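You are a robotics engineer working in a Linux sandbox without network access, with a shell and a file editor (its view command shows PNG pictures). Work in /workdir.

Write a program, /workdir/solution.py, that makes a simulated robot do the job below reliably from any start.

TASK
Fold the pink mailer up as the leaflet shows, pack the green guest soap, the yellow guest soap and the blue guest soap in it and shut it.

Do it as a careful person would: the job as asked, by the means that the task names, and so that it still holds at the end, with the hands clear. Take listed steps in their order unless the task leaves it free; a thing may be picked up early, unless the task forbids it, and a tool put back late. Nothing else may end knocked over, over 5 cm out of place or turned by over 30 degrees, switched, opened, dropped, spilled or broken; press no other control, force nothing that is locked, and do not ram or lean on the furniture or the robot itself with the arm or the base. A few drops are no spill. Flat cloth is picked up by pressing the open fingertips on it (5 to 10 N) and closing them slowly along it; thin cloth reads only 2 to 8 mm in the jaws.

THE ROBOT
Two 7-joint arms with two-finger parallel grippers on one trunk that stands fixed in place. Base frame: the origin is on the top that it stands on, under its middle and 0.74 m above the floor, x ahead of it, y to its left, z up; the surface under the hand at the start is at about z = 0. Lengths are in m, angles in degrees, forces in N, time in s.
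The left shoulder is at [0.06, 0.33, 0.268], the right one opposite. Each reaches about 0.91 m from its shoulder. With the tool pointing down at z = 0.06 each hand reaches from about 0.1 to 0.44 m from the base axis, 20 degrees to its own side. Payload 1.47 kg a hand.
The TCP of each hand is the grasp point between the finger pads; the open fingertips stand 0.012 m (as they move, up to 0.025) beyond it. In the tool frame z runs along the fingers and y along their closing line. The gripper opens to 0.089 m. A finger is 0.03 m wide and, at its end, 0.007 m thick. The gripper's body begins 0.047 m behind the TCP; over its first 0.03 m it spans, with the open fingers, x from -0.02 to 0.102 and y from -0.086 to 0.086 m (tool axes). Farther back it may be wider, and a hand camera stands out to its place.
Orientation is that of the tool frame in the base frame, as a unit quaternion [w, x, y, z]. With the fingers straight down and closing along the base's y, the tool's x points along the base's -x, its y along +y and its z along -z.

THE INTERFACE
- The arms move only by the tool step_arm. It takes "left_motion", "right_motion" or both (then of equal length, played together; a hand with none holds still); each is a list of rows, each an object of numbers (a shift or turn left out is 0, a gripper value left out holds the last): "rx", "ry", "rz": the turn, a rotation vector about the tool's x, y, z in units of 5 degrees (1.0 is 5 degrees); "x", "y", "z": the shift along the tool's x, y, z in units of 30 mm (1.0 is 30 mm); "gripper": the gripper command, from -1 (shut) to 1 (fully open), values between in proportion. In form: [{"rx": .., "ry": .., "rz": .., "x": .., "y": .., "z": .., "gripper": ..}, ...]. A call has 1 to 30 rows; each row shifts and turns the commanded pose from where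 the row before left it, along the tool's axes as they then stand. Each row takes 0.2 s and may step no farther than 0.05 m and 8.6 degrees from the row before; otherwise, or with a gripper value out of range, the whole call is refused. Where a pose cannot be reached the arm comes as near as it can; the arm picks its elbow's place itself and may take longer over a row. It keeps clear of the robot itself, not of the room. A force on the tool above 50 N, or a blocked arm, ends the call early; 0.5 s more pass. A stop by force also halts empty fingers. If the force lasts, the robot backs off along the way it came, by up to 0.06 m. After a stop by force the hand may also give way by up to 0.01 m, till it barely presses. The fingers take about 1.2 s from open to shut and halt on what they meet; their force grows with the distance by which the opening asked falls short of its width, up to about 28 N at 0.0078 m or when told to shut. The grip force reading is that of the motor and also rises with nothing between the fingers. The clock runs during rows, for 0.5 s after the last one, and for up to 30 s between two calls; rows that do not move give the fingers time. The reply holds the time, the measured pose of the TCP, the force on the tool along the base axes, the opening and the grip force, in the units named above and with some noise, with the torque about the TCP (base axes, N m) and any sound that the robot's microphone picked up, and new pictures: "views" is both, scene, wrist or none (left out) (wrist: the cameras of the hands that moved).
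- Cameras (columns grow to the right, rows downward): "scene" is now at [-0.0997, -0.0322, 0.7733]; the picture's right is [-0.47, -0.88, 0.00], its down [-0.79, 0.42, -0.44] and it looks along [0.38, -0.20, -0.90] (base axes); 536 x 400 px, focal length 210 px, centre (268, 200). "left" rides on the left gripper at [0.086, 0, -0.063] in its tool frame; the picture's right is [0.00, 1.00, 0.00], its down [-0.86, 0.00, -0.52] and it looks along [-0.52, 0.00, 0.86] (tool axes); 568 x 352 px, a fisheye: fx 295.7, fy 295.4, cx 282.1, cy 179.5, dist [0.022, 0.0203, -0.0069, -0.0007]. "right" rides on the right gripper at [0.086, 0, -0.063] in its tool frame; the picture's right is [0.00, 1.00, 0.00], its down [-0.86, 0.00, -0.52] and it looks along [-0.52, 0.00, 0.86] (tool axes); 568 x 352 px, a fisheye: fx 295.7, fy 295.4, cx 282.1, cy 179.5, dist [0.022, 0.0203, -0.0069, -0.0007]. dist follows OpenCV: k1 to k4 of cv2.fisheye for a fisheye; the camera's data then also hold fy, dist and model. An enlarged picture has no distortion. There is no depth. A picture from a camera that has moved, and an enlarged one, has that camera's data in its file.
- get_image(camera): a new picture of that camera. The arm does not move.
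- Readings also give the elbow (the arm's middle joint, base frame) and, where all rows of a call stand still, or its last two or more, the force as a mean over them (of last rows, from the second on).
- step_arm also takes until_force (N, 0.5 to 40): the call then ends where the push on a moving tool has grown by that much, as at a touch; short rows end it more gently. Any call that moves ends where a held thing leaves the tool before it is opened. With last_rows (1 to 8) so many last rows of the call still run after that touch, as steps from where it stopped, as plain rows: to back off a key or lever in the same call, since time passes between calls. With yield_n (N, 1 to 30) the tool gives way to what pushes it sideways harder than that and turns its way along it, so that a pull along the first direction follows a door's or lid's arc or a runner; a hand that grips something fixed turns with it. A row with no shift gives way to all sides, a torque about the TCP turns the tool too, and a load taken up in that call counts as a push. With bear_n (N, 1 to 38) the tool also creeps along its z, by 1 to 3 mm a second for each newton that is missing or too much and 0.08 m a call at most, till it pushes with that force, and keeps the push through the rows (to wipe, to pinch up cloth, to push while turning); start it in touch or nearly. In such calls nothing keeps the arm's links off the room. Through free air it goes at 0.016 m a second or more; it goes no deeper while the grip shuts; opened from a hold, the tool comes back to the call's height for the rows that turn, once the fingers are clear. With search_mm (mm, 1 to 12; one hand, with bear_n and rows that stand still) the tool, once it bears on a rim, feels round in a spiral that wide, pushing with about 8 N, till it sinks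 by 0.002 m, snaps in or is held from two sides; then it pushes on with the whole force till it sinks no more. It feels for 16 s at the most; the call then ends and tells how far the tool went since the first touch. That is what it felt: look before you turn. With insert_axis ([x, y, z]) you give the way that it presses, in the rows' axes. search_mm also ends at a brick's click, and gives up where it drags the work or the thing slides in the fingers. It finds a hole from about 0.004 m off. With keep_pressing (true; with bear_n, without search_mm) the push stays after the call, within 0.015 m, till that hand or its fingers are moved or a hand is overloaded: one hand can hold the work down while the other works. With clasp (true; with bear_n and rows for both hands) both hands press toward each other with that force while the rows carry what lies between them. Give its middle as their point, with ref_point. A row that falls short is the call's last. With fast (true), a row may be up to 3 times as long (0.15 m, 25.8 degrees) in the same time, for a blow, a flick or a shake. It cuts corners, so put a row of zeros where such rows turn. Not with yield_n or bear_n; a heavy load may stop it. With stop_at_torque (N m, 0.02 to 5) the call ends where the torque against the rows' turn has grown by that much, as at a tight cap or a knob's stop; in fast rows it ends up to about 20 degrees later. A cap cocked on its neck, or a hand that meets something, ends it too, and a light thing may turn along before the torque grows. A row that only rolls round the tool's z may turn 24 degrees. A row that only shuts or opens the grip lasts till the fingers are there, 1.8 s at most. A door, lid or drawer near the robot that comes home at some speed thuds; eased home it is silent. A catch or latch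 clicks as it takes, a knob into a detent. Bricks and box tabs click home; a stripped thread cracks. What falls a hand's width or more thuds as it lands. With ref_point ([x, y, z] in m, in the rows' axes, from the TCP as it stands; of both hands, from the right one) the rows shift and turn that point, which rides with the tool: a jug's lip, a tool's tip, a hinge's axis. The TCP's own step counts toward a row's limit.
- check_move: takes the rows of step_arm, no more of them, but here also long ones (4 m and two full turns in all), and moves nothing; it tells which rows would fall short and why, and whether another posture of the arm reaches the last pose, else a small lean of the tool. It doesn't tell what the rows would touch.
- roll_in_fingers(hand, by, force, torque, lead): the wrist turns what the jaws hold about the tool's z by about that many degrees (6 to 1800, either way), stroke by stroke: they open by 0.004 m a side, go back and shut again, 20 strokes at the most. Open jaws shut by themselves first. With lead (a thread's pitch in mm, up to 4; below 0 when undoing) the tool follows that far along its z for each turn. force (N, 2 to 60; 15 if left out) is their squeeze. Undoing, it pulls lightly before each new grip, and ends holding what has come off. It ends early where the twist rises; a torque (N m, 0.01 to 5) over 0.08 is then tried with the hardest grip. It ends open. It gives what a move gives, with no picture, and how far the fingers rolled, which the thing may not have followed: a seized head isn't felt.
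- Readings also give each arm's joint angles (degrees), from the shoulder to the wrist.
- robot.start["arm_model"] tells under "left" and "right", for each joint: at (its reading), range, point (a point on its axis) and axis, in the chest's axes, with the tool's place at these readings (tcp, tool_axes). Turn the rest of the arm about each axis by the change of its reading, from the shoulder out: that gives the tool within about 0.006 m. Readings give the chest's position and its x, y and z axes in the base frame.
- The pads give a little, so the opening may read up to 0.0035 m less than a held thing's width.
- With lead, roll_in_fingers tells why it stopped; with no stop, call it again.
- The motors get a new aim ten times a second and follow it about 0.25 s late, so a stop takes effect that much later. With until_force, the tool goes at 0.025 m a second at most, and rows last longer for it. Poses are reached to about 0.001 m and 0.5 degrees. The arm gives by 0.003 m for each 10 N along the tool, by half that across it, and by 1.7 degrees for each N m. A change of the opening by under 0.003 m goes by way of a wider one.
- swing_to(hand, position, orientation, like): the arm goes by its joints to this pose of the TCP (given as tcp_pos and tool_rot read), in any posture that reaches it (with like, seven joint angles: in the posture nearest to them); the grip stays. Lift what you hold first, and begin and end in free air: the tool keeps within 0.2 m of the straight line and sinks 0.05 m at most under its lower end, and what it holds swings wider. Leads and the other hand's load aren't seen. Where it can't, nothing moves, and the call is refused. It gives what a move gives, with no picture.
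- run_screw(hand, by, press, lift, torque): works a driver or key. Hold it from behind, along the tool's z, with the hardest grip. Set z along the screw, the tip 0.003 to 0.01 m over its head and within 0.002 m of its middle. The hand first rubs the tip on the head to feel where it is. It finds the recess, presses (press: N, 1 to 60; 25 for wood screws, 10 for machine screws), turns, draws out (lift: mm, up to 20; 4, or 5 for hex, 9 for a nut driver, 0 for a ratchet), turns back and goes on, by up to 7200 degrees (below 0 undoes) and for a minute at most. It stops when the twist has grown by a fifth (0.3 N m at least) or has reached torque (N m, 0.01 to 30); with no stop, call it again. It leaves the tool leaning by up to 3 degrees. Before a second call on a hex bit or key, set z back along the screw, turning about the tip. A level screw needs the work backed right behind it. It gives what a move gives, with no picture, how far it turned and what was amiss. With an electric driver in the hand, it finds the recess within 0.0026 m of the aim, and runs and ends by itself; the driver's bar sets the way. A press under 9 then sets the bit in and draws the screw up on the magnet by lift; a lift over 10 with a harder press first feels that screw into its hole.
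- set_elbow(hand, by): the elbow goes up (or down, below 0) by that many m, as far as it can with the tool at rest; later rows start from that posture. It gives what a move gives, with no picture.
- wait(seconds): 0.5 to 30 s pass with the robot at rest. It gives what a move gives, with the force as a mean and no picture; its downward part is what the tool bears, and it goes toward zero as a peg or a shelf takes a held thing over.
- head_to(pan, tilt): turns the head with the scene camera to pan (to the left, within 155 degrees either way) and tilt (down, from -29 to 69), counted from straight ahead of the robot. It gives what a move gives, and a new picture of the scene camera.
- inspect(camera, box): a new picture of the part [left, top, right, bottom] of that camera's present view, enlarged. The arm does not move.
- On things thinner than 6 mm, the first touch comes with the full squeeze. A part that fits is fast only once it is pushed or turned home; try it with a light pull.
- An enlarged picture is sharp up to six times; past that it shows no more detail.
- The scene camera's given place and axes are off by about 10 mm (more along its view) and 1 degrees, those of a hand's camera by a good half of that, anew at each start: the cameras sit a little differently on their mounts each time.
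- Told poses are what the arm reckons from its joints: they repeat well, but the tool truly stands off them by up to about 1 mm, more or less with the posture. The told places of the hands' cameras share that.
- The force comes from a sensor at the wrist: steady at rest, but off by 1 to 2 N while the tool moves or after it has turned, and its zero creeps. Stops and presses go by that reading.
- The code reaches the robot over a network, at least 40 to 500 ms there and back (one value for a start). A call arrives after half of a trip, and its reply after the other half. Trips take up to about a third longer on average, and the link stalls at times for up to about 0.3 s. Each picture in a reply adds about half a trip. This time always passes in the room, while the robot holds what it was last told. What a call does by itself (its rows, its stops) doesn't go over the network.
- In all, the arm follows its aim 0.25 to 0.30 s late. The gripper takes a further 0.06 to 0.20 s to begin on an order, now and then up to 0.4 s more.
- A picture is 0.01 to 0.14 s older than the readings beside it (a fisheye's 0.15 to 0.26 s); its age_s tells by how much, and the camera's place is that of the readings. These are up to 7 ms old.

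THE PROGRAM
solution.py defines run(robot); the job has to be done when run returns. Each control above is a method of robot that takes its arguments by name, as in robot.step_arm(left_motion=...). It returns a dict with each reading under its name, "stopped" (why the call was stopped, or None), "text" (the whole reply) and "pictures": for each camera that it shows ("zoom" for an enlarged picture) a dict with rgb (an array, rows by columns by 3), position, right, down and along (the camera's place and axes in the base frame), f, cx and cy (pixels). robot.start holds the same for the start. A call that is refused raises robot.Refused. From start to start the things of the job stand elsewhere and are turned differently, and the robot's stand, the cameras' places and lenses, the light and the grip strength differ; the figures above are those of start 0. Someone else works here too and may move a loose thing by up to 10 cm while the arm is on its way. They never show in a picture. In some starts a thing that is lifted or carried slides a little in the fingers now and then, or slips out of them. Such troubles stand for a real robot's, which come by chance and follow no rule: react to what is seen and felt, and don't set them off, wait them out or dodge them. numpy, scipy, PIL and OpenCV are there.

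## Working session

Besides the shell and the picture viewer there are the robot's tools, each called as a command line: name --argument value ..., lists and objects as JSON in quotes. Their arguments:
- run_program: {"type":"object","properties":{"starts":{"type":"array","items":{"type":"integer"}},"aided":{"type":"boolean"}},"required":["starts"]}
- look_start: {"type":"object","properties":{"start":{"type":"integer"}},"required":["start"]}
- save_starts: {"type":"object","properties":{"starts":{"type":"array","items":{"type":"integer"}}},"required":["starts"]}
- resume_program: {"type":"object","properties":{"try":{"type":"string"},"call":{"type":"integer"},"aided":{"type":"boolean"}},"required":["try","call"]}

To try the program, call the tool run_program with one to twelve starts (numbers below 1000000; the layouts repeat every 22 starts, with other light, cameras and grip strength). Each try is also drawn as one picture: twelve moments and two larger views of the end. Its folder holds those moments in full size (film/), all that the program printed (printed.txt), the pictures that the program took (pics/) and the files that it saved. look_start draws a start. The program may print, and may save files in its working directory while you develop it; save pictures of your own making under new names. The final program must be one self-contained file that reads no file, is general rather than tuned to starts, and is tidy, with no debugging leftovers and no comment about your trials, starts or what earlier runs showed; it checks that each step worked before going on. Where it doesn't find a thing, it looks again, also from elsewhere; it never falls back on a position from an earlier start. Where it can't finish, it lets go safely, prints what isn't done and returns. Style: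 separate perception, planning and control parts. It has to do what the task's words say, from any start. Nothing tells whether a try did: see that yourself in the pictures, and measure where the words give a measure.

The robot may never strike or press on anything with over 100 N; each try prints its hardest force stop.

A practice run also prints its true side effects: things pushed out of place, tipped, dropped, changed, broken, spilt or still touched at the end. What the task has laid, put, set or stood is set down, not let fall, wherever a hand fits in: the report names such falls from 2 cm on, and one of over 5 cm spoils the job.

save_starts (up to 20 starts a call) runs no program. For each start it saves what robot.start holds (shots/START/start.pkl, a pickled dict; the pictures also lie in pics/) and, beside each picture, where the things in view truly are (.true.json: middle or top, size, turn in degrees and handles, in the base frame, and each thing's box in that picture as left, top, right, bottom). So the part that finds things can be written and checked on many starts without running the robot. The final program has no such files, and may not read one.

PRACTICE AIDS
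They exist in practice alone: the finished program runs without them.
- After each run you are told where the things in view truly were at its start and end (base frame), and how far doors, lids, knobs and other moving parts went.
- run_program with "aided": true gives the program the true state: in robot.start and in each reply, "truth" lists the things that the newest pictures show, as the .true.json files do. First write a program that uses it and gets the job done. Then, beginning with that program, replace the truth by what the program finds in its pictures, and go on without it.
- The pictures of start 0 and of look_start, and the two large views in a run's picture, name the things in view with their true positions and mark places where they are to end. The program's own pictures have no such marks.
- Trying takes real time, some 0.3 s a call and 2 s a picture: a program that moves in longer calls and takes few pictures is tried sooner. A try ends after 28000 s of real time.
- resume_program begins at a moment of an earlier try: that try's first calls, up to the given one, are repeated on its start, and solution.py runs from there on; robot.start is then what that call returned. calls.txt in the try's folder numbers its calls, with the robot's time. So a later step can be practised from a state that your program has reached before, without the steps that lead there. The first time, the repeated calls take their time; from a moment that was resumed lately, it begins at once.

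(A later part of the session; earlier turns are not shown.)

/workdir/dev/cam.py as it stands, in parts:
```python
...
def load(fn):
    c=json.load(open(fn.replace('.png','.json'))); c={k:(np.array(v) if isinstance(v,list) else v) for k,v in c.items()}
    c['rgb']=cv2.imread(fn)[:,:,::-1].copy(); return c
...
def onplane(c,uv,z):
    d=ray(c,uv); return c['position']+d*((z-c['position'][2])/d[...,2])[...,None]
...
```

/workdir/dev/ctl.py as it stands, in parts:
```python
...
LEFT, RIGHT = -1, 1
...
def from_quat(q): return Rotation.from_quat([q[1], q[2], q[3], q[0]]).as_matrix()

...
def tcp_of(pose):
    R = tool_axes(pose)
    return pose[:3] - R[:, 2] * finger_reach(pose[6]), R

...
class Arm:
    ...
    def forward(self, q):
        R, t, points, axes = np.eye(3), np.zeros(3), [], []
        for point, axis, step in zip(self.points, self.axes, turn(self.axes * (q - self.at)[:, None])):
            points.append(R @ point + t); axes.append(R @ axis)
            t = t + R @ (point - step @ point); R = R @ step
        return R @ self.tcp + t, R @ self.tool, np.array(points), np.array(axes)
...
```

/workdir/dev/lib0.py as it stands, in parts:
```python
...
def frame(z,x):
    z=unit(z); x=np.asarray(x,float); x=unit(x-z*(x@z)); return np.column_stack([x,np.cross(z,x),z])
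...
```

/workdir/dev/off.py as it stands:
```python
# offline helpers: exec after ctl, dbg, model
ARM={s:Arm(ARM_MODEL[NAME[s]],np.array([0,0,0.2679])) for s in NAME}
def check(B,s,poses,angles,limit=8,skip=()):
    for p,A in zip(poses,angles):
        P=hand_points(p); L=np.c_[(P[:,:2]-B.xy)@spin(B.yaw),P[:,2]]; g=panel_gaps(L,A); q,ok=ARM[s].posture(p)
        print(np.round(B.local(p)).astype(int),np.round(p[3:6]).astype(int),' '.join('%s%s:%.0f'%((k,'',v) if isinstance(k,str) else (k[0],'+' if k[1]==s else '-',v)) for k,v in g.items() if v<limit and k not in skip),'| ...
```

View /workdir/runs/062_start12/film.png

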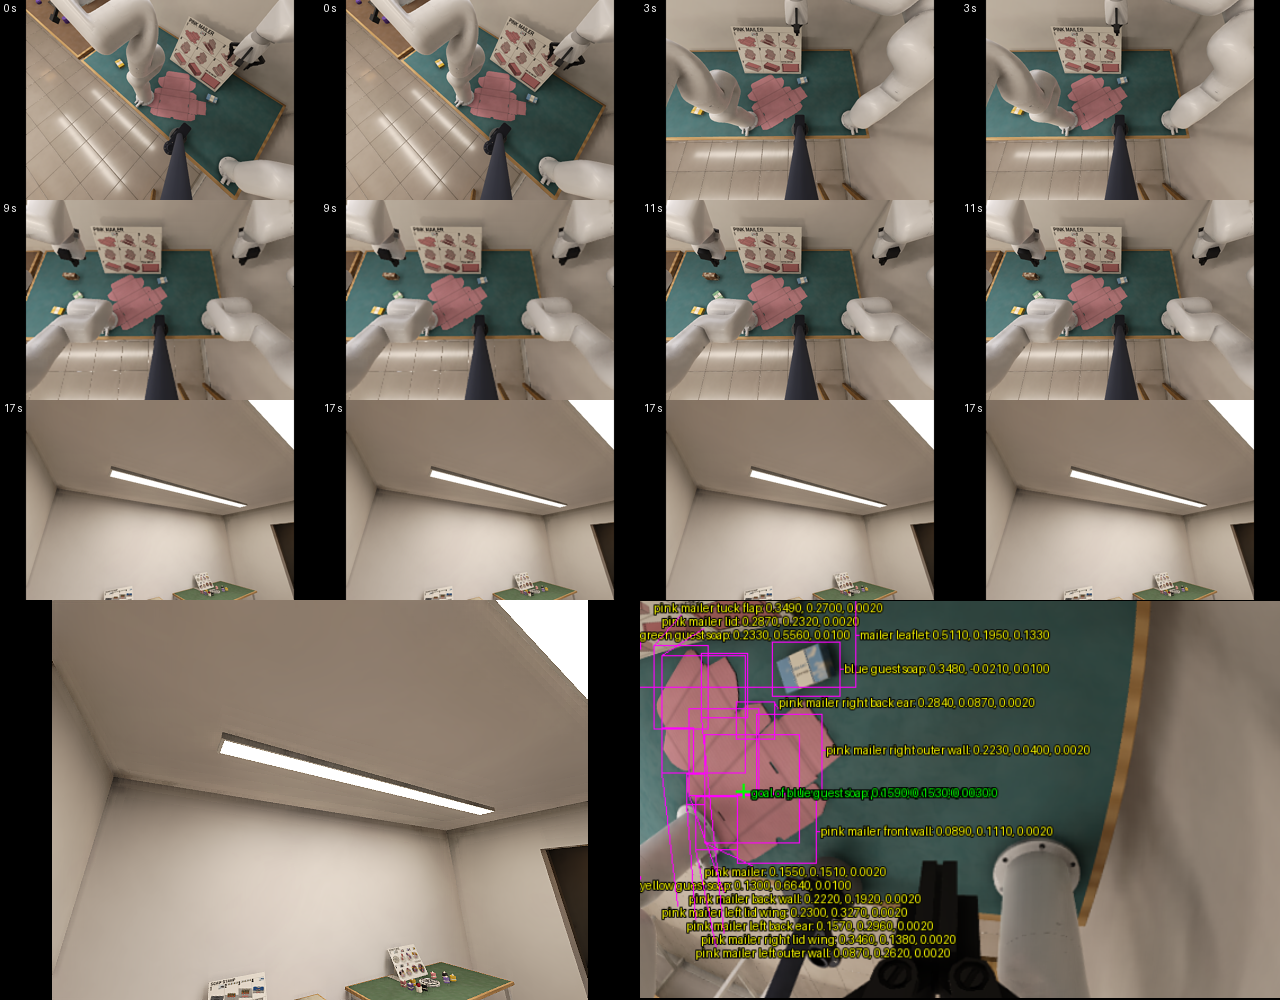

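```bash
cd /workdir && cat > /tmp/t.py <<'EOF'
import pickle,sys
sys.path.insert(0,'dev')
exec(open('dev/ctl.py').read()); exec(open('dev/dbg.py').read()); exec(open('dev/model.py').read()); exec(open('dev/off.py').read())
import cam
for n,s,q in ((9,RIGHT,[34,-57,-24,149,2,81,-59]),(12,RIGHT,[8,-56,2,146,9,84,9]),(5,LEFT,[20,-56,-9,150,13,79,-17]),('ok9',RIGHT,[16,-58,-2,150,17,78,12]),('ok12',RIGHT,[4,-53,1,146,-19,89,6]),('ok3',RIGHT,[66,-77,-52,145,-22,94,-138])):
    t,R,P,A=ARM[s].forward(np.array(q,float)); print(n,t.round(),P[2:].round().tolist(),A[3].round(2))
for n in range(22):
    st=pickle.load(open(f'shots/{n}/start.pkl','rb')); pts=[]
    for k,c in st['pictures'].items():
        if k!='scene': continue
        c={a:np.array(b) if isinstance(b,list) else b for a,b in c.items()}
        im=cv2.GaussianBlur(c['rgb'].astype(np.float32),(0,0),0.8); r,g,b=im.transpose(2,0,1)
        m=((g>1.2*r)&(b>0.75*g)&(b<1.15*g)&(g>25)).astype(np.uint8); m=cv2.morphologyEx(m,cv2.MORPH_OPEN,np.ones((5,5)))
        N,L,S,_=cv2.connectedComponentsWithStats(m); m=(S[L,4]>400)&(L>0)
        v,u=np.nonzero(m); pts.append(cam.onplane(c,np.c_[u,v],0)[:,:2]*1000)
    rect=cv2.minAreaRect(np.vstack(pts).astype(np.float32)); B=cv2.boxPoints(rect); xs=np.sort(B[:,0]); ys=np.sort(B[:,1])
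    print(n,'x',xs.round().astype(int),'y',ys.round().astype(int),'elb',np.round(st['left_elbow'],2),np.round(st['right_elbow'],2),'tcp',np.round(st['left_tcp_pos'],2),np.round(st['right_tcp_pos'],2))
EOF
python3 /tmp/t.py
```

```text
9 [ 280. -249.  293.] [[-144.0, -467.0, 427.0], [-110.0, -471.0, 468.0], [222.0, -366.0, 516.0], [222.0, -366.0, 516.0], [288.0, -305.0, 432.0]] [-0.33  0.88  0.34]
12 [ 281. -255.  317.] [[-181.0, -364.0, 432.0], [-152.0, -358.0, 475.0], [186.0, -301.0, 553.0], [186.0, -301.0, 553.0], [269.0, -277.0, 465.0]] [-0.16  0.99 -0.03]
5 [279. 223. 304.] [[-168.0, 413.0, 432.0], [-138.0, 411.0, 475.0], [199.0, 328.0, 526.0], [199.0, 328.0, 526.0], [276.0, 277.0, 443.0]] [ 0.26  0.96 -0.13]
ok9 [ 278. -205.  315.] [[-179.0, -398.0, 423.0], [-152.0, -393.0, 468.0], [182.0, -306.0, 533.0], [182.0, -306.0, 533.0], [264.0, -257.0, 455.0]] [-0.26  0.97  0.03]
ok12 [ 277. -392.  311.] [[-173.0, -346.0, 444.0], [-142.0, -343.0, 486.0], [203.0, -315.0, 546.0], [203.0, -315.0, 546.0], [278.0, -341.0, 452.0]] [-0.08  1.   -0.01]
ok3 [ 276. -288.  260.] [[-56.0, -591.0, 334.0], [-15.0, -601.0, 365.0], [280.0, -441.0, 468.0], [280.0, -441.0, 468.0], [313.0, -351.0, 391.0]] [-0.49  0.41  0.77]
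0 x [-27 -25 630 632] y [-826 -825  506  507] elb [0.16 0.25 0.54] [ 0.02 -0.21  0.54] tcp [ 0.46 -0.05  0.23] [ 0.39 -0.43  0.31]
1 x [-27 -24 620 622] y [-728 -727  563  565] elb [0.14 0.28 0.55] [ 0.02 -0.19  0.52] tcp [0.46 0.01 0.24] [ 0.41 -0.34  0.3 ]
2 x [-34 -33 617 617] y [-793 -793  504  504] elb [0.16 0.24 0.53] [ 0.04 -0.27  0.56] tcp [ 0.46 -0.06  0.24] [ 0.39 -0.52  0.26]
3 x [-379 -325  266  320] y [-480 -455  876  901] elb [0.05 0.31 0.57] [ 0.11 -0.27  0.56] tcp [0.19 0.71 0.27] [0.39 0.05 0.29]
4 x [-23 -11 649 661] y [-533 -527  801  807] elb [0.06 0.3  0.56] [ 0.17 -0.23  0.53] tcp [0.07 0.73 0.33] [0.45 0.09 0.29]
5 x [-373 -355  283  300] y [-861 -852  460  469] elb [0.12 0.27 0.55] [ 0.06 -0.31  0.56] tcp [ 0.39 -0.07  0.29] [ 0.07 -0.73  0.26]
6 x [-29 -15 634 649] y [-506 -499  819  827] elb [0.06 0.31 0.56] [ 0.16 -0.24  0.53] tcp [0.07 0.73 0.26] [0.46 0.07 0.23]
7 x [-362 -347  295  310] y [-813 -805  511  518] elb [0.17 0.24 0.53] [ 0.06 -0.31  0.56] tcp [ 0.46 -0.08  0.25] [ 0.07 -0.73  0.26]
8 x [-38 -20 653 671] y [-661 -652  715  724] elb [0.02 0.28 0.56] [ 0.16 -0.23  0.53] tcp [0.37 0.52 0.34] [0.46 0.08 0.27]
9 x [-40 -34 603 609] y [-487 -484  816  819] elb [0.06 0.31 0.57] [ 0.14 -0.27  0.55] tcp [0.07 0.73 0.25] [0.46 0.02 0.3 ]
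10 x [-53 -31 592 614] y [-796 -785  509  520] elb [0.1  0.28 0.56] [ 0.06 -0.24  0.55] tcp [ 0.39 -0.04  0.31] [ 0.4  -0.5   0.28]
11 x [-38 -16 638 660] y [-853 -842  501  513] elb [0.17 0.26 0.54] [ 0.02 -0.22  0.54] tcp [ 0.49 -0.03  0.3 ] [ 0.37 -0.47  0.34]
12 x [-42 -29 616 628] y [-407 -401  913  919] elb [0.06 0.3  0.56] [ 0.14 -0.27  0.55] tcp [0.07 0.73 0.33] [0.46 0.01 0.26]
13 x [-44 -40 615 619] y [-801 -799  528  530] elb [0.14 0.27 0.55] [ 0.01 -0.2   0.53] tcp [ 0.46 -0.01  0.31] [ 0.4  -0.37  0.31]
14 x [-439 -145  166  460] y [-880 -749  479  610] elb [0.17 0.24 0.53] [ 0.06 -0.31  0.57] tcp [ 0.46 -0.07  0.21] [ 0.07 -0.73  0.28]
15 x [-36 -27 622 631] y [-813 -808  524  529] elb [0.15 0.26 0.54] [ 0.02 -0.2   0.54] tcp [ 0.46 -0.03  0.32] [ 0.41 -0.38  0.27]
16 x [-34 -16 611 628] y [-699 -690  598  607] elb [0.03 0.37 0.56] [ 0.02 -0.44  0.54] tcp [0.42 0.2  0.31] [ 0.35 -0.17  0.34]
17 x [-38 -37 626 627] y [-709 -708  618  619] elb [-0.01  0.4   0.55] [ 0.04 -0.37  0.56] tcp [0.39 0.25 0.31] [ 0.38 -0.11  0.31]
18 x [-46 -21 633 657] y [-490 -478  857  869] elb [0.06 0.3  0.56] [ 0.17 -0.23  0.53] tcp [0.07 0.73 0.31] [0.45 0.09 0.29]
19 x [-268 -257  391  403] y [-776 -770  559  564] elb [0.16 0.25 0.54] [ 0.06 -0.3   0.57] tcp [ 0.46 -0.05  0.26] [ 0.07 -0.73  0.34]
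20 x [-23 -20 645 648] y [-526 -524  792  793] elb [0.03 0.3  0.56] [ 0.17 -0.26  0.54] tcp [0.39 0.54 0.34] [0.49 0.01 0.31]
21 x [-35 -20 626 641] y [-526 -519  809  816] elb [0.06 0.31 0.56] [ 0.12 -0.27  0.55] tcp [0.19 0.71 0.23] [0.39 0.06 0.29]
```

```bash
cd /workdir
cat > /tmp/t.py <<'EOF'
import pickle,sys
exec(open('dev/ctl.py').read()); exec(open('dev/dbg.py').read()); exec(open('dev/model.py').read()); exec(open('dev/off.py').read())
def P(s,x,y,z,az,lx,ly): return np.array([x,-s*y,z,-s*az,lx,-s*ly,0.])
s=RIGHT; A=ARM[s]
def follow(q,a,b):
    for t in np.linspace(0,1,40):
        goal,R=tcp_of(a+(b-a)*t)
        for _ in range(3):
            at,tool,points,axes=A.forward(q)
            miss=np.r_[(goal-at)/300,Rotation.from_matrix(R@tool.T).as_rotvec()]
            J=np.vstack([np.cross(axes,at-points).T/300,axes.T]); q=q+np.degrees(np.linalg.pinv(J)@miss)
    return q
q=np.array([4,-53,1,146,-19,89,6.])
W=[P(s,280,400,290,0,0,-20),P(s,280,200,290,0,-5,20),P(s,200,130,290,90,0,0),P(s,280,200,290,0,-5,20),P(s,270,280,240,-180,15,25)]
for a,b in zip(W,W[1:]): q=follow(q,a,b); print(q.round())
import glob,re
def ext(s,q):
    t,R,Pt,Ax=ARM[s].forward(np.array(q,float)); return int(abs(Pt[3,1])+50*abs(Ax[3,1])+48)
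seen=set()
for f in sorted(glob.glob('runs/0[3-6]*/printed.txt')):
    for l in open(f):
        if l.startswith('   J'):
            a,b=[eval(x) for x in re.findall(r'\[.*?\]',l)]
            for s,q in ((LEFT,a),(RIGHT,b)):
                k=tuple(np.array(q)//20)
                if k not in seen: seen.add(k); print(f[5:8],q,ext(s,q),end=' | ')
EOF
python3 /tmp/t.py
```

```text
[ 15. -58.  -2. 150.  17.  78.  12.]
[ -9. -65.  34. 138.  31. 101. 103.]
[ 15. -58.  -2. 150.  17.  78.  12.]
[  66.  -77.  -52.  145.  -22.   95. -137.]
030 [24, -26, 66, 167, 47, 33, 136] 380 | 030 [42, 1, 13, 156, -1, 22, -124] 360 | 030 [10, 27, 31, 99, -4, 69, 132] 359 | 030 [38, -23, 1, 180, 0, 23, 108] 456 | 030 [19, -12, 45, 143, 27, 56, 136] 373 | 030 [38, -18, 0, 180, 1, 18, 108] 442 | 031 [50, -23, 41, 173, 32, 28, 60] 416 | 031 [48, -19, 42, 174, 32, 24, 60] 399 | 033 [50, -23, 39, 174, 32, 28, 59] 418 | 033 [45, 6, 12, 151, -3, 23, -120] 339 | 033 [33, 22, 1, 103, 8, 68, 120] 332 | 033 [36, -19, 10, 177, 9, 22, 118] 432 | 033 [49, -15, 13, 149, 20, 55, 137] 413 | 033 [36, -15, 10, 177, 9, 18, 118] 420 | 034 [34, 22, 1, 103, 8, 68, 119] 329 | 035 [36, -13, -7, 128, -2, 65, -150] 435 | 035 [38, -53, 1, 148, 1, 85, 39] 540 | 039 [41, 14, -2, 114, 0, 52, -142] 338 | 039 [93, -39, -67, 172, -59, 43, -97] 578 | 039 [62, -21, 22, 174, 18, 26, -114] 427 | 039 [137, 4, -77, 153, 8, 26, -126] 343 | 043 [49, -7, -9, 170, -4, 17, -136] 409 | 043 [48, -3, -15, 160, 80, 36, -160] 402 | 043 [-1, -9, 49, 163, -50, 13, -84] 371 | 043 [9, 5, 50, 149, -55, 27, -70] 354 | 043 [32, -23, 31, 161, -2, 32, -116] 417 | 043 [38, 1, 24, 150, 0, 29, -118] 351 | 043 [35, -18, 21, 155, 10, 43, -132] 416 | 045 [36, -19, 12, 174, 9, 24, -137] 430 | 047 [40, -8, 4, 128, 1, 60, -137] 404 | 047 [41, -9, 5, 172, 2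, 17, -135] 405 | 053 [35, -21, 13, 176, 11, 24, -137] 435 | 053 [30, -20, 18, 173, 13, 27, -146] 424 | 057 [129, -85, -40, 138, -46, 116, -80] 602 | 057 [42, -9, 48, 149, -67, 63, 48] 356 | 057 [36, -15, 25, 157, 11, 37, 144] 402 | 058 [40, -45, -1, 145, -1, 80, -140] 526 | 058 [71, -39, 14, 173, -64, 57, 36] 517 | 059 [19, -36, 23, 139, 11, 72, -56] 440 | 059 [55, -14, 9, 164, 42, 16, 114] 412 | 060 [18, -40, 19, 143, 10, 73, -59] 449 | 060 [50, -7, 12, 157, 42, 16, 113] 382 | 062 [4, -53, 1, 146, -19, 89, 6] 440 | 062 [12, -56, -1, 146, 8, 84, 11] 472 | 062 [8, -56, 2, 146, 9, 84, 9] 455 | 062 [-10, -66, 34, 138, 31, 101, 103] 348 | 062 [15, -58, -2, 150, 17, 78, 12] 485 | 062 [66, -77, -52, 145, -22, 94, -138] 669 | 062 [20, -56, -9, 150, 13, 79, -17] 506 | 062 [38, -59, -26, 150, 0, 81, -56] 578 | 
```

```bash
cd /workdir && mkdir -p src
cat > src/a_base.py <<'EOF'
"""Fold the pink mailer as its leaflet shows, pack the three guest soaps in it and shut it.

Lengths are in mm, angles in degrees and forces in N. The file has five parts: models, perception,
planning, control and the job itself.

A hand's pose is an array of seven numbers: the point between its fingertips (x, y, z), the bearing of its
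camera, the lean of its wrist toward x and toward y, and the gap between its fingers.
"""
import itertools
import math
import re

import cv2
import numpy as np
from scipy.spatial.transform import Rotation

# ======================================================================================================
# Models: geometry, the robot and the things
# ======================================================================================================

LEFT, RIGHT = -1, 1
NAME = {LEFT: "left", RIGHT: "right"}
WIDE = 88.8                                 # gap of the open fingers
PAD = 6.4                                   # thickness of a fingertip
BLADE = 15.0                                # half the width of a fingertip
TO_END, TO_MIDDLE, TO_FRONT = 0, 180, 270   # which way a hand's camera points over the mailer


class Trouble(Exception):
    """A move did not go as planned."""


def sin(angle):
    return math.sin(math.radians(angle))


def cos(angle):
    return math.cos(math.radians(angle))


def wrap(angle):
    return (angle + 180) % 360 - 180


def bearing(vector):
    return math.degrees(math.atan2(vector[1], vector[0]))


def spin(angle):
    return np.array([[cos(angle), -sin(angle)], [sin(angle), cos(angle)]])


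def turn(rotation_vector):
    return Rotation.from_rotvec(np.radians(rotation_vector)).as_matrix()


def shifted(pose, xy=(0, 0), z=0):
    return pose + np.array([xy[0], xy[1], z, 0, 0, 0, 0])


def at_height(pose, z):
    return shifted(pose, z=z - pose[2])


def with_gap(pose, gap):
    return np.append(pose[:6], gap)


def finger_reach(gap):
    """How far the fingertips stand beyond the TCP."""
    return float(np.interp(gap, [0, 20, 40, 60, 75, WIDE], [24.5, 25.3, 24.3, 21.2, 17.4, 12.3]))


def tool_axes(pose):
    c, s = cos(pose[3]), sin(pose[3])
    return turn([-pose[5], pose[4], 0]) @ np.array([[c, s, 0], [s, -c, 0], [0, 0, -1]])


def tcp_of(pose):
    axes = tool_axes(pose)
    return pose[:3] - axes[:, 2] * finger_reach(pose[6]), axes


def pose_change(a, b):
    change = b - a
    change[3] = wrap(change[3])
    return change


def steps_needed(a, b, pace, turn_pace=7):
    change = pose_change(a, b)
    return max(1, math.ceil(np.linalg.norm(change[:3]) / pace), math.ceil(np.linalg.norm(change[3:6]) / turn_pace))


def between(a, b, steps):
    """Even steps from pose a to pose b; the fingers go to their new gap at once."""
    return [with_gap(b - pose_change(a, b) * (1 - k / steps), b[6]) for k in range(1, steps + 1)]


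def sampled(path, pace, turn_pace):
    legs = [between(a, b, steps_needed(a, b, pace, turn_pace)) for a, b in zip(path, path[1:])]
    return sum(legs, [path[0]])


def block_points(*limits):
    """A grid of points through a block, given the low and high end along each axis."""
    lines = [np.linspace(low, high, 2 + int((high - low) / 22)) for low, high in limits]
    return np.stack(np.meshgrid(*lines), -1).reshape(-1, len(limits))


HAND_SHAPES = {}


def hand_points(pose):
    """Points that fill the hand: fingers, knuckles, body, plug and camera."""
    gap = round(pose[6])
    if gap not in HAND_SHAPES:
        half, body = gap / 2, 47.5 + finger_reach(gap)
        points = np.vstack([
            block_points((-BLADE, BLADE), (half, half + PAD), (0, 41)),
            block_points((-8, 8), (half + PAD, half + 13.4), (10, 41)),
            block_points((-14, 14), (half, half + 26), (50, 60)),
            block_points((-7, 7), (40, 50 + 0.39 * gap), (58 + 0.15 * gap, 72 + 0.15 * gap)),
            block_points((-23, 23), (0, 48), (body, body + 30)),
            block_points((-30, 30), (0, 46), (body + 30, body + 75)),
            block_points((-32, 32), (0, 32), (body + 75, body + 220)),
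            block_points((-53, -30), (0, 13), (body + 29, body + 75)),
            block_points((30, 80), (0, 10), (body + 45, body + 70)),
            block_points((72, 103), (0, 12), (body + 13, body + 50))])
        HAND_SHAPES[gap] = np.vstack([points * [1, 1, -1], points * [1, -1, -1]])
    return pose[:3] + HAND_SHAPES[gap] @ tool_axes(pose).T


class Frame:
    """A place and a turn on the table."""

    def __init__(self, x, y, yaw):
        self.xy, self.yaw = np.array([x, y], float), float(yaw)

    def way(self, X, Y):
        return spin(self.yaw) @ [X, Y]

    def point(self, X, Y, z=0):
        return np.append(self.xy + self.way(X, Y), z)

    def placed(self, points):
        return np.concatenate([points[..., :2] @ spin(self.yaw).T + self.xy, points[..., 2:]], -1)

    def local(self, points):
        return np.concatenate([(points[..., :2] - self.xy) @ spin(self.yaw), points[..., 2:]], -1)

    def toward(self, other, part):
        return Frame(*(self.xy + (other.xy - self.xy) * part), self.yaw + wrap(other.yaw - self.yaw) * part)

    def off(self, other, radius=150):
        """How far a point at that radius may lie from where the other frame would put it."""
        return np.linalg.norm(self.xy - other.xy) + radius * abs(math.radians(wrap(self.yaw - other.yaw)))

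    def pose(self, side, X, Y, z, camera, out=0, back=0, gap=0, at=(0, 0, 0)):
        """A pose as for the right hand, mirrored for the left one; `at` is the point of the fingers that is meant."""
        pose = np.array([*self.point(side * X, Y, z), self.yaw + 90 + side * (camera - 90),
                         *self.way(side * out, back), gap])
        if any(at):
            pose[:3] -= tool_axes(pose) @ [at[0], side * at[1], at[2]]
        return pose


def mailer_panels():
    """The flat blank: each panel's parent, a point of its crease, the way to its free edge, and its outline.

    X runs along the box toward the right arm, and Y from the middle of the bottom toward the lid.
    """
    def across(half):
        return half + [(-x, y) for x, y in half[::-1]]

    def along(half):
        return half + [(x, -y) for x, y in half[::-1]]

    panels = {
        "bottom": (None, (0, 0), (0, 1), across([(103.2, -51.5), (103.2, 51.5)])),
        "front": ("bottom", (0, -51.5), (0, -1),
                  across([(100, -51.5), (100, -104.5), (11, -104.5), (8, -97), (3, -94)])),
        "back": ("bottom", (0, 51.5), (0, 1), across([(100, 51.5), (100, 104.5)])),
        "lid": ("back", (0, 104.5), (0, 1), across([(92, 104.5), (92, 204.3)])),
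        "tuck": ("lid", (0, 204.3), (0, 1), across([(87.5, 204.3), (86.7, 232), (84.5, 240), (78.5, 247), (69, 250)])),
    }
    ear = [(100, 54.7), (143.5, 54.7), (147, 58), (147, 87.8), (123, 100.7), (100, 102.7)]
    wing = [(92, 107), (103, 110), (114, 118), (126, 131), (135.7, 148), (135.7, 182), (92, 197)]
    for side in NAME:
        for name, parent, outline in (
                ("front ear", "front", [(x, -y) for x, y in ear]),
                ("back ear", "back", ear),
                ("wing", "lid", wing),
                ("outer", "bottom", along([(103.2, 53), (156.2, 53)])),
                ("top", ("outer", side), along([(156.2, 48.7), (163.2, 48.5)])),
                ("inner", ("top", side), along([(163.2, 48.5), (214.2, 47), (214.2, 10), (217, 8.5)]))):
            panels[name, side] = (parent, (side * outline[0][0], 0), (side, 0), [(side * x, y) for x, y in outline])
    return {name: (parent, crease, out, np.array(outline, float))
            for name, (parent, crease, out, outline) in panels.items()}


PANELS = mailer_panels()
HALF_CARD = 1.5


def outline_distance(points, outline):
    """How far flat points lie outside an outline; below zero inside it."""
    sides = np.roll(outline, -1, 0) - outline
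    to = points[:, None, :2] - outline
    along = np.clip((to * sides).sum(2) / (sides * sides).sum(1), 0, 1)
    distance = np.linalg.norm(to - along[..., None] * sides, axis=2).min(1)
    cross = sides[:, 0] * to[..., 1] - sides[:, 1] * to[..., 0]
    crossings = ((to[..., 1] < 0) != (to[..., 1] < sides[:, 1])) & (cross * sides[:, 1] > 0)
    return np.where(crossings.sum(1) % 2, -distance, distance)


class Mailer(Frame):
    """Where the mailer lies and how far each of its creases is folded."""

    def __init__(self, x, y, yaw, folds=()):
        super().__init__(x, y, yaw)
        self.folds = {**dict.fromkeys(PANELS, 0.0), **dict(folds)}

    def panel_frames(self):
        """For each panel, the turn and shift that take a point (X, Y, 0) of the flat blank to the base frame."""
        frames = {None: (turn([0, 0, self.yaw]), self.point(0, 0, HALF_CARD))}
        folds = turn([np.array([out[1], -out[0], 0]) * self.folds[name] for name, (_, _, out, _) in PANELS.items()])
        for fold, (name, (parent, crease, _, _)) in zip(folds, PANELS.items()):
            axes, origin = frames[parent]
            crease = np.append(crease, 0)
            frames[name] = axes @ fold, origin + axes @ (crease - fold @ crease)
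        del frames[None]
        return frames

    def distance(self, points):
        """How near the points come to the card."""
        gaps = []
        for name, (axes, origin) in self.panel_frames().items():
            flat = (points - origin) @ axes
            beside = np.maximum(outline_distance(flat, PANELS[name][3]), 0)
            gaps.append(np.hypot(beside, np.maximum(abs(flat[:, 2]) - HALF_CARD, 0)))
        return np.min(gaps, 0)


class Arm:
    """The kinematics of one arm."""

    def __init__(self, model, chest):
        self.at, self.limits = np.array(model["at"]), np.array(model["range"])
        self.points = (np.array(model["point"]) + chest) * 1000
        self.axes = np.array(model["axis"]) / np.linalg.norm(model["axis"], axis=1)[:, None]
        self.tcp = (np.array(model["tcp"]) + chest) * 1000
        self.tool = np.array(model["tool_axes"]).T
        self.base = self.points[0, :2]

    def forward(self, joints):
        """The TCP, the tool's axes, and a point and the direction of each joint's axis."""
        axes, origin, points, directions = np.eye(3), np.zeros(3), [], []
        for point, axis, step in zip(self.points, self.axes, turn(self.axes * (joints - self.at)[:, None])):
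            points.append(axes @ point + origin)
            directions.append(axes @ axis)
            origin, axes = origin + axes @ (point - step @ point), axes @ step
        return axes @ self.tcp + origin, axes @ self.tool, np.array(points), np.array(directions)

    def follow(self, joints, pose, swivel=None):
        """The joint angles that reach a pose with the least motion, or None; `swivel` is a wish for the third."""
        goal, axes = tcp_of(pose)
        for _ in range(40):
            tcp, tool, points, directions = self.forward(joints)
            miss = np.append((goal - tcp) / 300, Rotation.from_matrix(axes @ tool.T).as_rotvec())
            jacobian = np.vstack([np.cross(directions, tcp - points).T / 300, directions.T])
            inverse = jacobian.T @ np.linalg.inv(jacobian @ jacobian.T + 1e-4 * np.eye(6))
            step = np.degrees(inverse @ miss)
            if swivel is not None:
                step += (np.eye(7) - inverse @ jacobian)[2] * (swivel - joints[2])
            size = np.abs(step).max()
            joints = joints + step * 15 / max(size, 15)
            if size < 1:
                return joints
        return None

    def posture(self, pose, swivel):
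        sense, heading = self.axes[0, 2], bearing(pose[:2] + 4 * pose[4:6] - self.base)
        guess = np.array([sense * heading, -25, 0, 145, 0, 50, sense * wrap(heading - pose[3])])
        joints = self.follow(guess, pose, swivel)
        return None if joints is None else np.append(joints[:6], wrap(joints[6]))
EOF
cat > src/d_control.py <<'EOF'


# ======================================================================================================
# Control: moving the hands and feeling for contact
# ======================================================================================================

class Hands:
    """Drives both hands by poses, and keeps track of what they were last told."""

    def __init__(self, robot):
        self.robot, self.last = robot, robot.start
        self.aim = {side: self.measured(side) for side in NAME}
        self.heard = ""

    def call(self, name, **arguments):
        try:
            reply = getattr(self.robot, name)(**arguments)
        except self.robot.Refused as refusal:
            raise Trouble(str(refusal)) from None
        if "left_tcp_pos" in reply:
            self.last = reply
        self.heard += reply["text"]
        return reply

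    def wait(self, seconds=0.5):
        self.call("wait", seconds=seconds)

    def gap(self, side):
        return self.last[NAME[side] + "_grip_width"] * 1000

    def force(self, side):
        return np.array(self.last.get(NAME[side] + "_mean force", self.last[NAME[side] + "_wrist_force"]))

    def measured(self, side, gap=None):
        w, x, y, z = self.last[NAME[side] + "_tool_rot"]
        axes = Rotation.from_quat([x, y, z, w]).as_matrix()
        gap, tail = self.gap(side) if gap is None else gap, -axes[:, 2]
        tip = np.array(self.last[NAME[side] + "_tcp_pos"]) * 1000 - tail * finger_reach(gap)
        lean = spin(bearing(tail))[:, 0] * math.degrees(math.acos(min(1, tail[2])))
        return np.array([*tip, bearing(turn([lean[1], -lean[0], 0]) @ axes[:, 0]), *lean, gap])

    def swing(self, side, pose, joints):
        """Goes through free air to a pose, in the posture given."""
        self.grip(side, pose[6])
        tcp, axes = tcp_of(pose)
        x, y, z, w = Rotation.from_matrix(axes).as_quat().tolist()
        reply = self.call("swing_to", hand=NAME[side], position=(tcp / 1000).tolist(), orientation=[w, x, y, z],
                          like=joints.tolist())
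        if reply["stopped"]:
            self.aim[side] = self.measured(side, pose[6])
            raise Trouble(reply["stopped"])
        self.aim[side] = pose

    def grip(self, side, gap):
        if gap != self.aim[side][6]:
            self.move({side: with_gap(self.aim[side], gap)})

    def _row(self, side, pose):
        (start, before), (end, after) = tcp_of(self.aim[side]), tcp_of(pose)
        rotation = np.degrees(Rotation.from_matrix(before.T @ after).as_rotvec())
        values = np.append(before.T @ (end - start) / 30, rotation / 5).round(7)
        row = dict(zip(("x", "y", "z", "rx", "ry", "rz"), values.tolist()))
        if pose[6] != self.aim[side][6]:
            row["gripper"] = float(np.clip(2 * pose[6] / WIDE - 1, -1, 1))
        self.aim[side] = pose
        return row

    def move(self, paths, pace=35, carrying=False):
        """Moves one hand or both together through poses, by at most `pace` a row."""
        paths = {side: np.vstack([self.aim[side], path]) for side, path in paths.items()}
        rest = {side: [] for side in paths}
        for leg in range(1, max(map(len, paths.values()))):
            ends = {side: path[np.minimum([leg - 1, leg], len(path) - 1)] for side, path in paths.items()}
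            steps = max(steps_needed(a, b, pace) for a, b in ends.values())
            for side, (a, b) in ends.items():
                rest[side] += between(a, b, steps)
        false_alarms = 0
        while any(rest.values()):
            rows = {NAME[side] + "_motion": [self._row(side, pose) for pose in rest[side][:30]] for side in rest}
            reply = self.call("step_arm", **rows)
            short = "short by" in reply["text"] or "out of reach" in reply["text"]
            done = 30
            if reply["stopped"] or short:
                row = re.search(r"row (\d+)", reply["text"])
                done = int(row.group(1)) - 1 if row else 0
                for side in rest:
                    self.aim[side] = self.measured(side, rest[side][done][6])
                false_alarms += 1
                if short or carrying or "left the tool" not in reply["text"] or false_alarms > 4:
                    raise Trouble(reply["stopped"] or "a pose is out of reach")
            rest = {side: path[done:] for side, path in rest.items()}

    def settle(self, *sides):
        """In free air, takes out what the hands have drifted from their aims."""
        goals = {side: self.aim[side] for side in sides}
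        for _ in range(2):
            now = {side: self.measured(side, goal[6]) for side, goal in goals.items()}
            off = {side: goal for side, goal in goals.items() if np.abs(pose_change(now[side], goal)).max() > 0.8}
            if off:
                self.aim.update({side: now[side] for side in off})
                self.move(off)
EOF
cat > /tmp/plan0.py <<'EOF'
class Planner:
    def __init__(self,start):
        self.arms={s:Arm(start["arm_model"][NAME[s]],np.array(start["chest position"])) for s in NAME}
        self.low,self.high=np.array([-250.,-425]),np.array([570.,425])
    def leeway(self,side,joints):
        if joints is None: return -1000
        arm=self.arms[side]
        _,_,points,directions=arm.forward(joints)
        balls=np.array([points[2],points[3]+50*directions[3],points[3]-50*directions[3],points[4]+30*directions[5],points[4]-30*directions[5],points[6]])[:,:2]
        room=min((balls-self.low).min(),(self.high-balls).min(),np.linalg.norm(balls,axis=1).min()-20)-50
        return min(room,4*(joints-arm.limits[:,0]-1).min(),4*(arm.limits[:,1]-joints-1).min())
    def rehearse(self,side,path):
        arm,best=self.arms[side],(-math.inf,None)
        poses=sampled(path,60,25)
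        for swivel in (20,0,40,60,-20):
            joints=start=arm.posture(poses[0],swivel); least=self.leeway(side,joints)
            for pose in poses[1:]:
                if least<=max(best[0],-500): break
                joints=arm.follow(joints,pose); least=min(least,self.leeway(side,joints))
            if least>best[0]: best=least,start
            if least>20: break
        return best
EOF
cat > /tmp/t.py <<'EOF'
import pickle,time
exec(open('src/a_base.py').read()); exec(open('/tmp/plan0.py').read())
st=pickle.load(open('shots/12/start.pkl','rb')); P=Planner(st); B=Frame(0,0,-90)
for a in [(260,300,250,90,10,-15),(330,300,290,90,-20,0),(130,230,290,10,0,0),(200,310,250,260,12,10),(130,260,290,-0,0,0)]:
  for s in NAME:
    t=time.time(); p=B.pose(s,*a); m,q=P.rehearse(s,[p]); print(p.round(),round(m),q.round(),P.arms[s].forward(q)[2][3].round(),round(time.time()-t,3))
EOF
python3 /tmp/t.py
```

```text
[300. 260. 250.   0. -15.  10.   0.] 27 [-50. -82.  29. 156.  47.  98. -35.] [-103.   96.  353.] 0.012
[ 300. -260.  250.    0.  -15.  -10.    0.] 27 [-50. -82.  29. 156.  47.  98. -35.] [-103.  -96.  353.] 0.01
[300. 330. 290.   0.   0. -20.   0.] 31 [ -6. -48.  18. 141.  -7.  87.   7.] [-120.  295.  503.] 0.003
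[ 300. -330.  290.    0.   -0.   20.    0.] 28 [ -5. -47.  17. 141.  -7.  87.   7.] [-120. -299.  503.] 0.002
[230. 130. 290.  80.   0.   0.   0.] 15 [-27. -70.  39. 135.  38. 106.  81.] [-157.  181.  407.] 0.015
[ 230. -130.  290.  -80.    0.    0.    0.] 15 [-27. -70.  39. 135.  38. 106.  81.] [-157. -181.  407.] 0.015
[ 310.  200.  250. -170.   10.   12.    0.] 20 [  -9.  -36.   19.  139.   24.   85. -169.] [-68. 292. 534.] 0.014
[ 310. -200.  250.  170.   10.  -12.    0.] 20 [  -9.  -36.   19.  139.   24.   85. -169.] [ -68. -292.  534.] 0.014
[260. 130. 290.  90.   0.   0.   0.] 32 [-11. -53.  35. 134.  27.  92. 103.] [-137.  260.  480.] 0.008
[ 260. -130.  290.  -90.    0.    0.    0.] 32 [-11. -53.  35. 134.  27.  92. 103.] [-137. -260.  480.] 0.008
```

```bash
cd /workdir && sed -i 's/^for a in .*/for a in [(240,305,330,90,12,-5),(330,300,330,90,-20,0),(130,260,290,10,0,0),(200,310,250,250,12,10)]:/; s/for s in NAME:/for s in [RIGHT]:/' /tmp/t.py && python3 /tmp/t.py && cat src/a_base.py /tmp/plan0.py src/d_control.py - > solution.py <<'EOF'
def run(robot):
    import pickle
    H=Hands(robot); P=Planner(robot.start); B=Frame(0,0,-90); out=[]
    def shot(tag,c):
        r=H.call('get_image',camera=c); out.append((tag,c,r['pictures'][c],r.get('truth')))
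    try:
        H.move({s:with_gap(at_height(H.aim[s],max(330,H.aim[s][2])),0) for s in NAME})
        H.call('head_to',pan=0,tilt=69)
        for tag,a in (('outer',(330,300,330,90,-20,0)),('b',(130,260,290,10,0,0)),('c',(200,310,250,250,12,10)),('look',(240,305,330,90,12,-5))):
            for s in sorted(NAME,key=lambda s:s*H.aim[s][1]):
                p=B.pose(s,*a); m,q=P.rehearse(s,[p]); H.swing(s,p,q)
                d=np.abs(q-H.last[NAME[s]+'_joint angles']).max()
                if d>3: print(tag,s,q.round(),H.last[NAME[s]+'_joint angles'])
            H.wait()
            for c in ('left','right','scene'): shot(tag,c)
        r=H.call('inspect',camera='scene',box=[148,110,388,290]); out.append(('zoom','scene',r['pictures']['zoom'],r.get('truth')))
    except Trouble as e: print(e)
    pickle.dump(out,open('survey.pkl','wb'))
    H.call('head_to',pan=150,tilt=-20)
EOF
```

```text
[ 305. -240.  330.    0.   -5.  -12.    0.] 42 [-22. -53.  17. 137.  26.  93. -10.] [-125. -240.  483.] 0.006
[ 300. -330.  330.    0.   -0.   20.    0.] 32 [ -7. -46.  17. 134.  -8.  93.   5.] [-114. -294.  507.] 0.003
[ 260. -130.  290.  -80.    0.    0.    0.] 32 [-11. -53.  35. 134.  27.  92.  93.] [-137. -260.  480.] 0.008
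[ 310. -200.  250.  160.   10.  -12.    0.] 34 [  -9.  -36.   19.  139.   24.   85. -159.] [ -68. -292.  534.] 0.002
```

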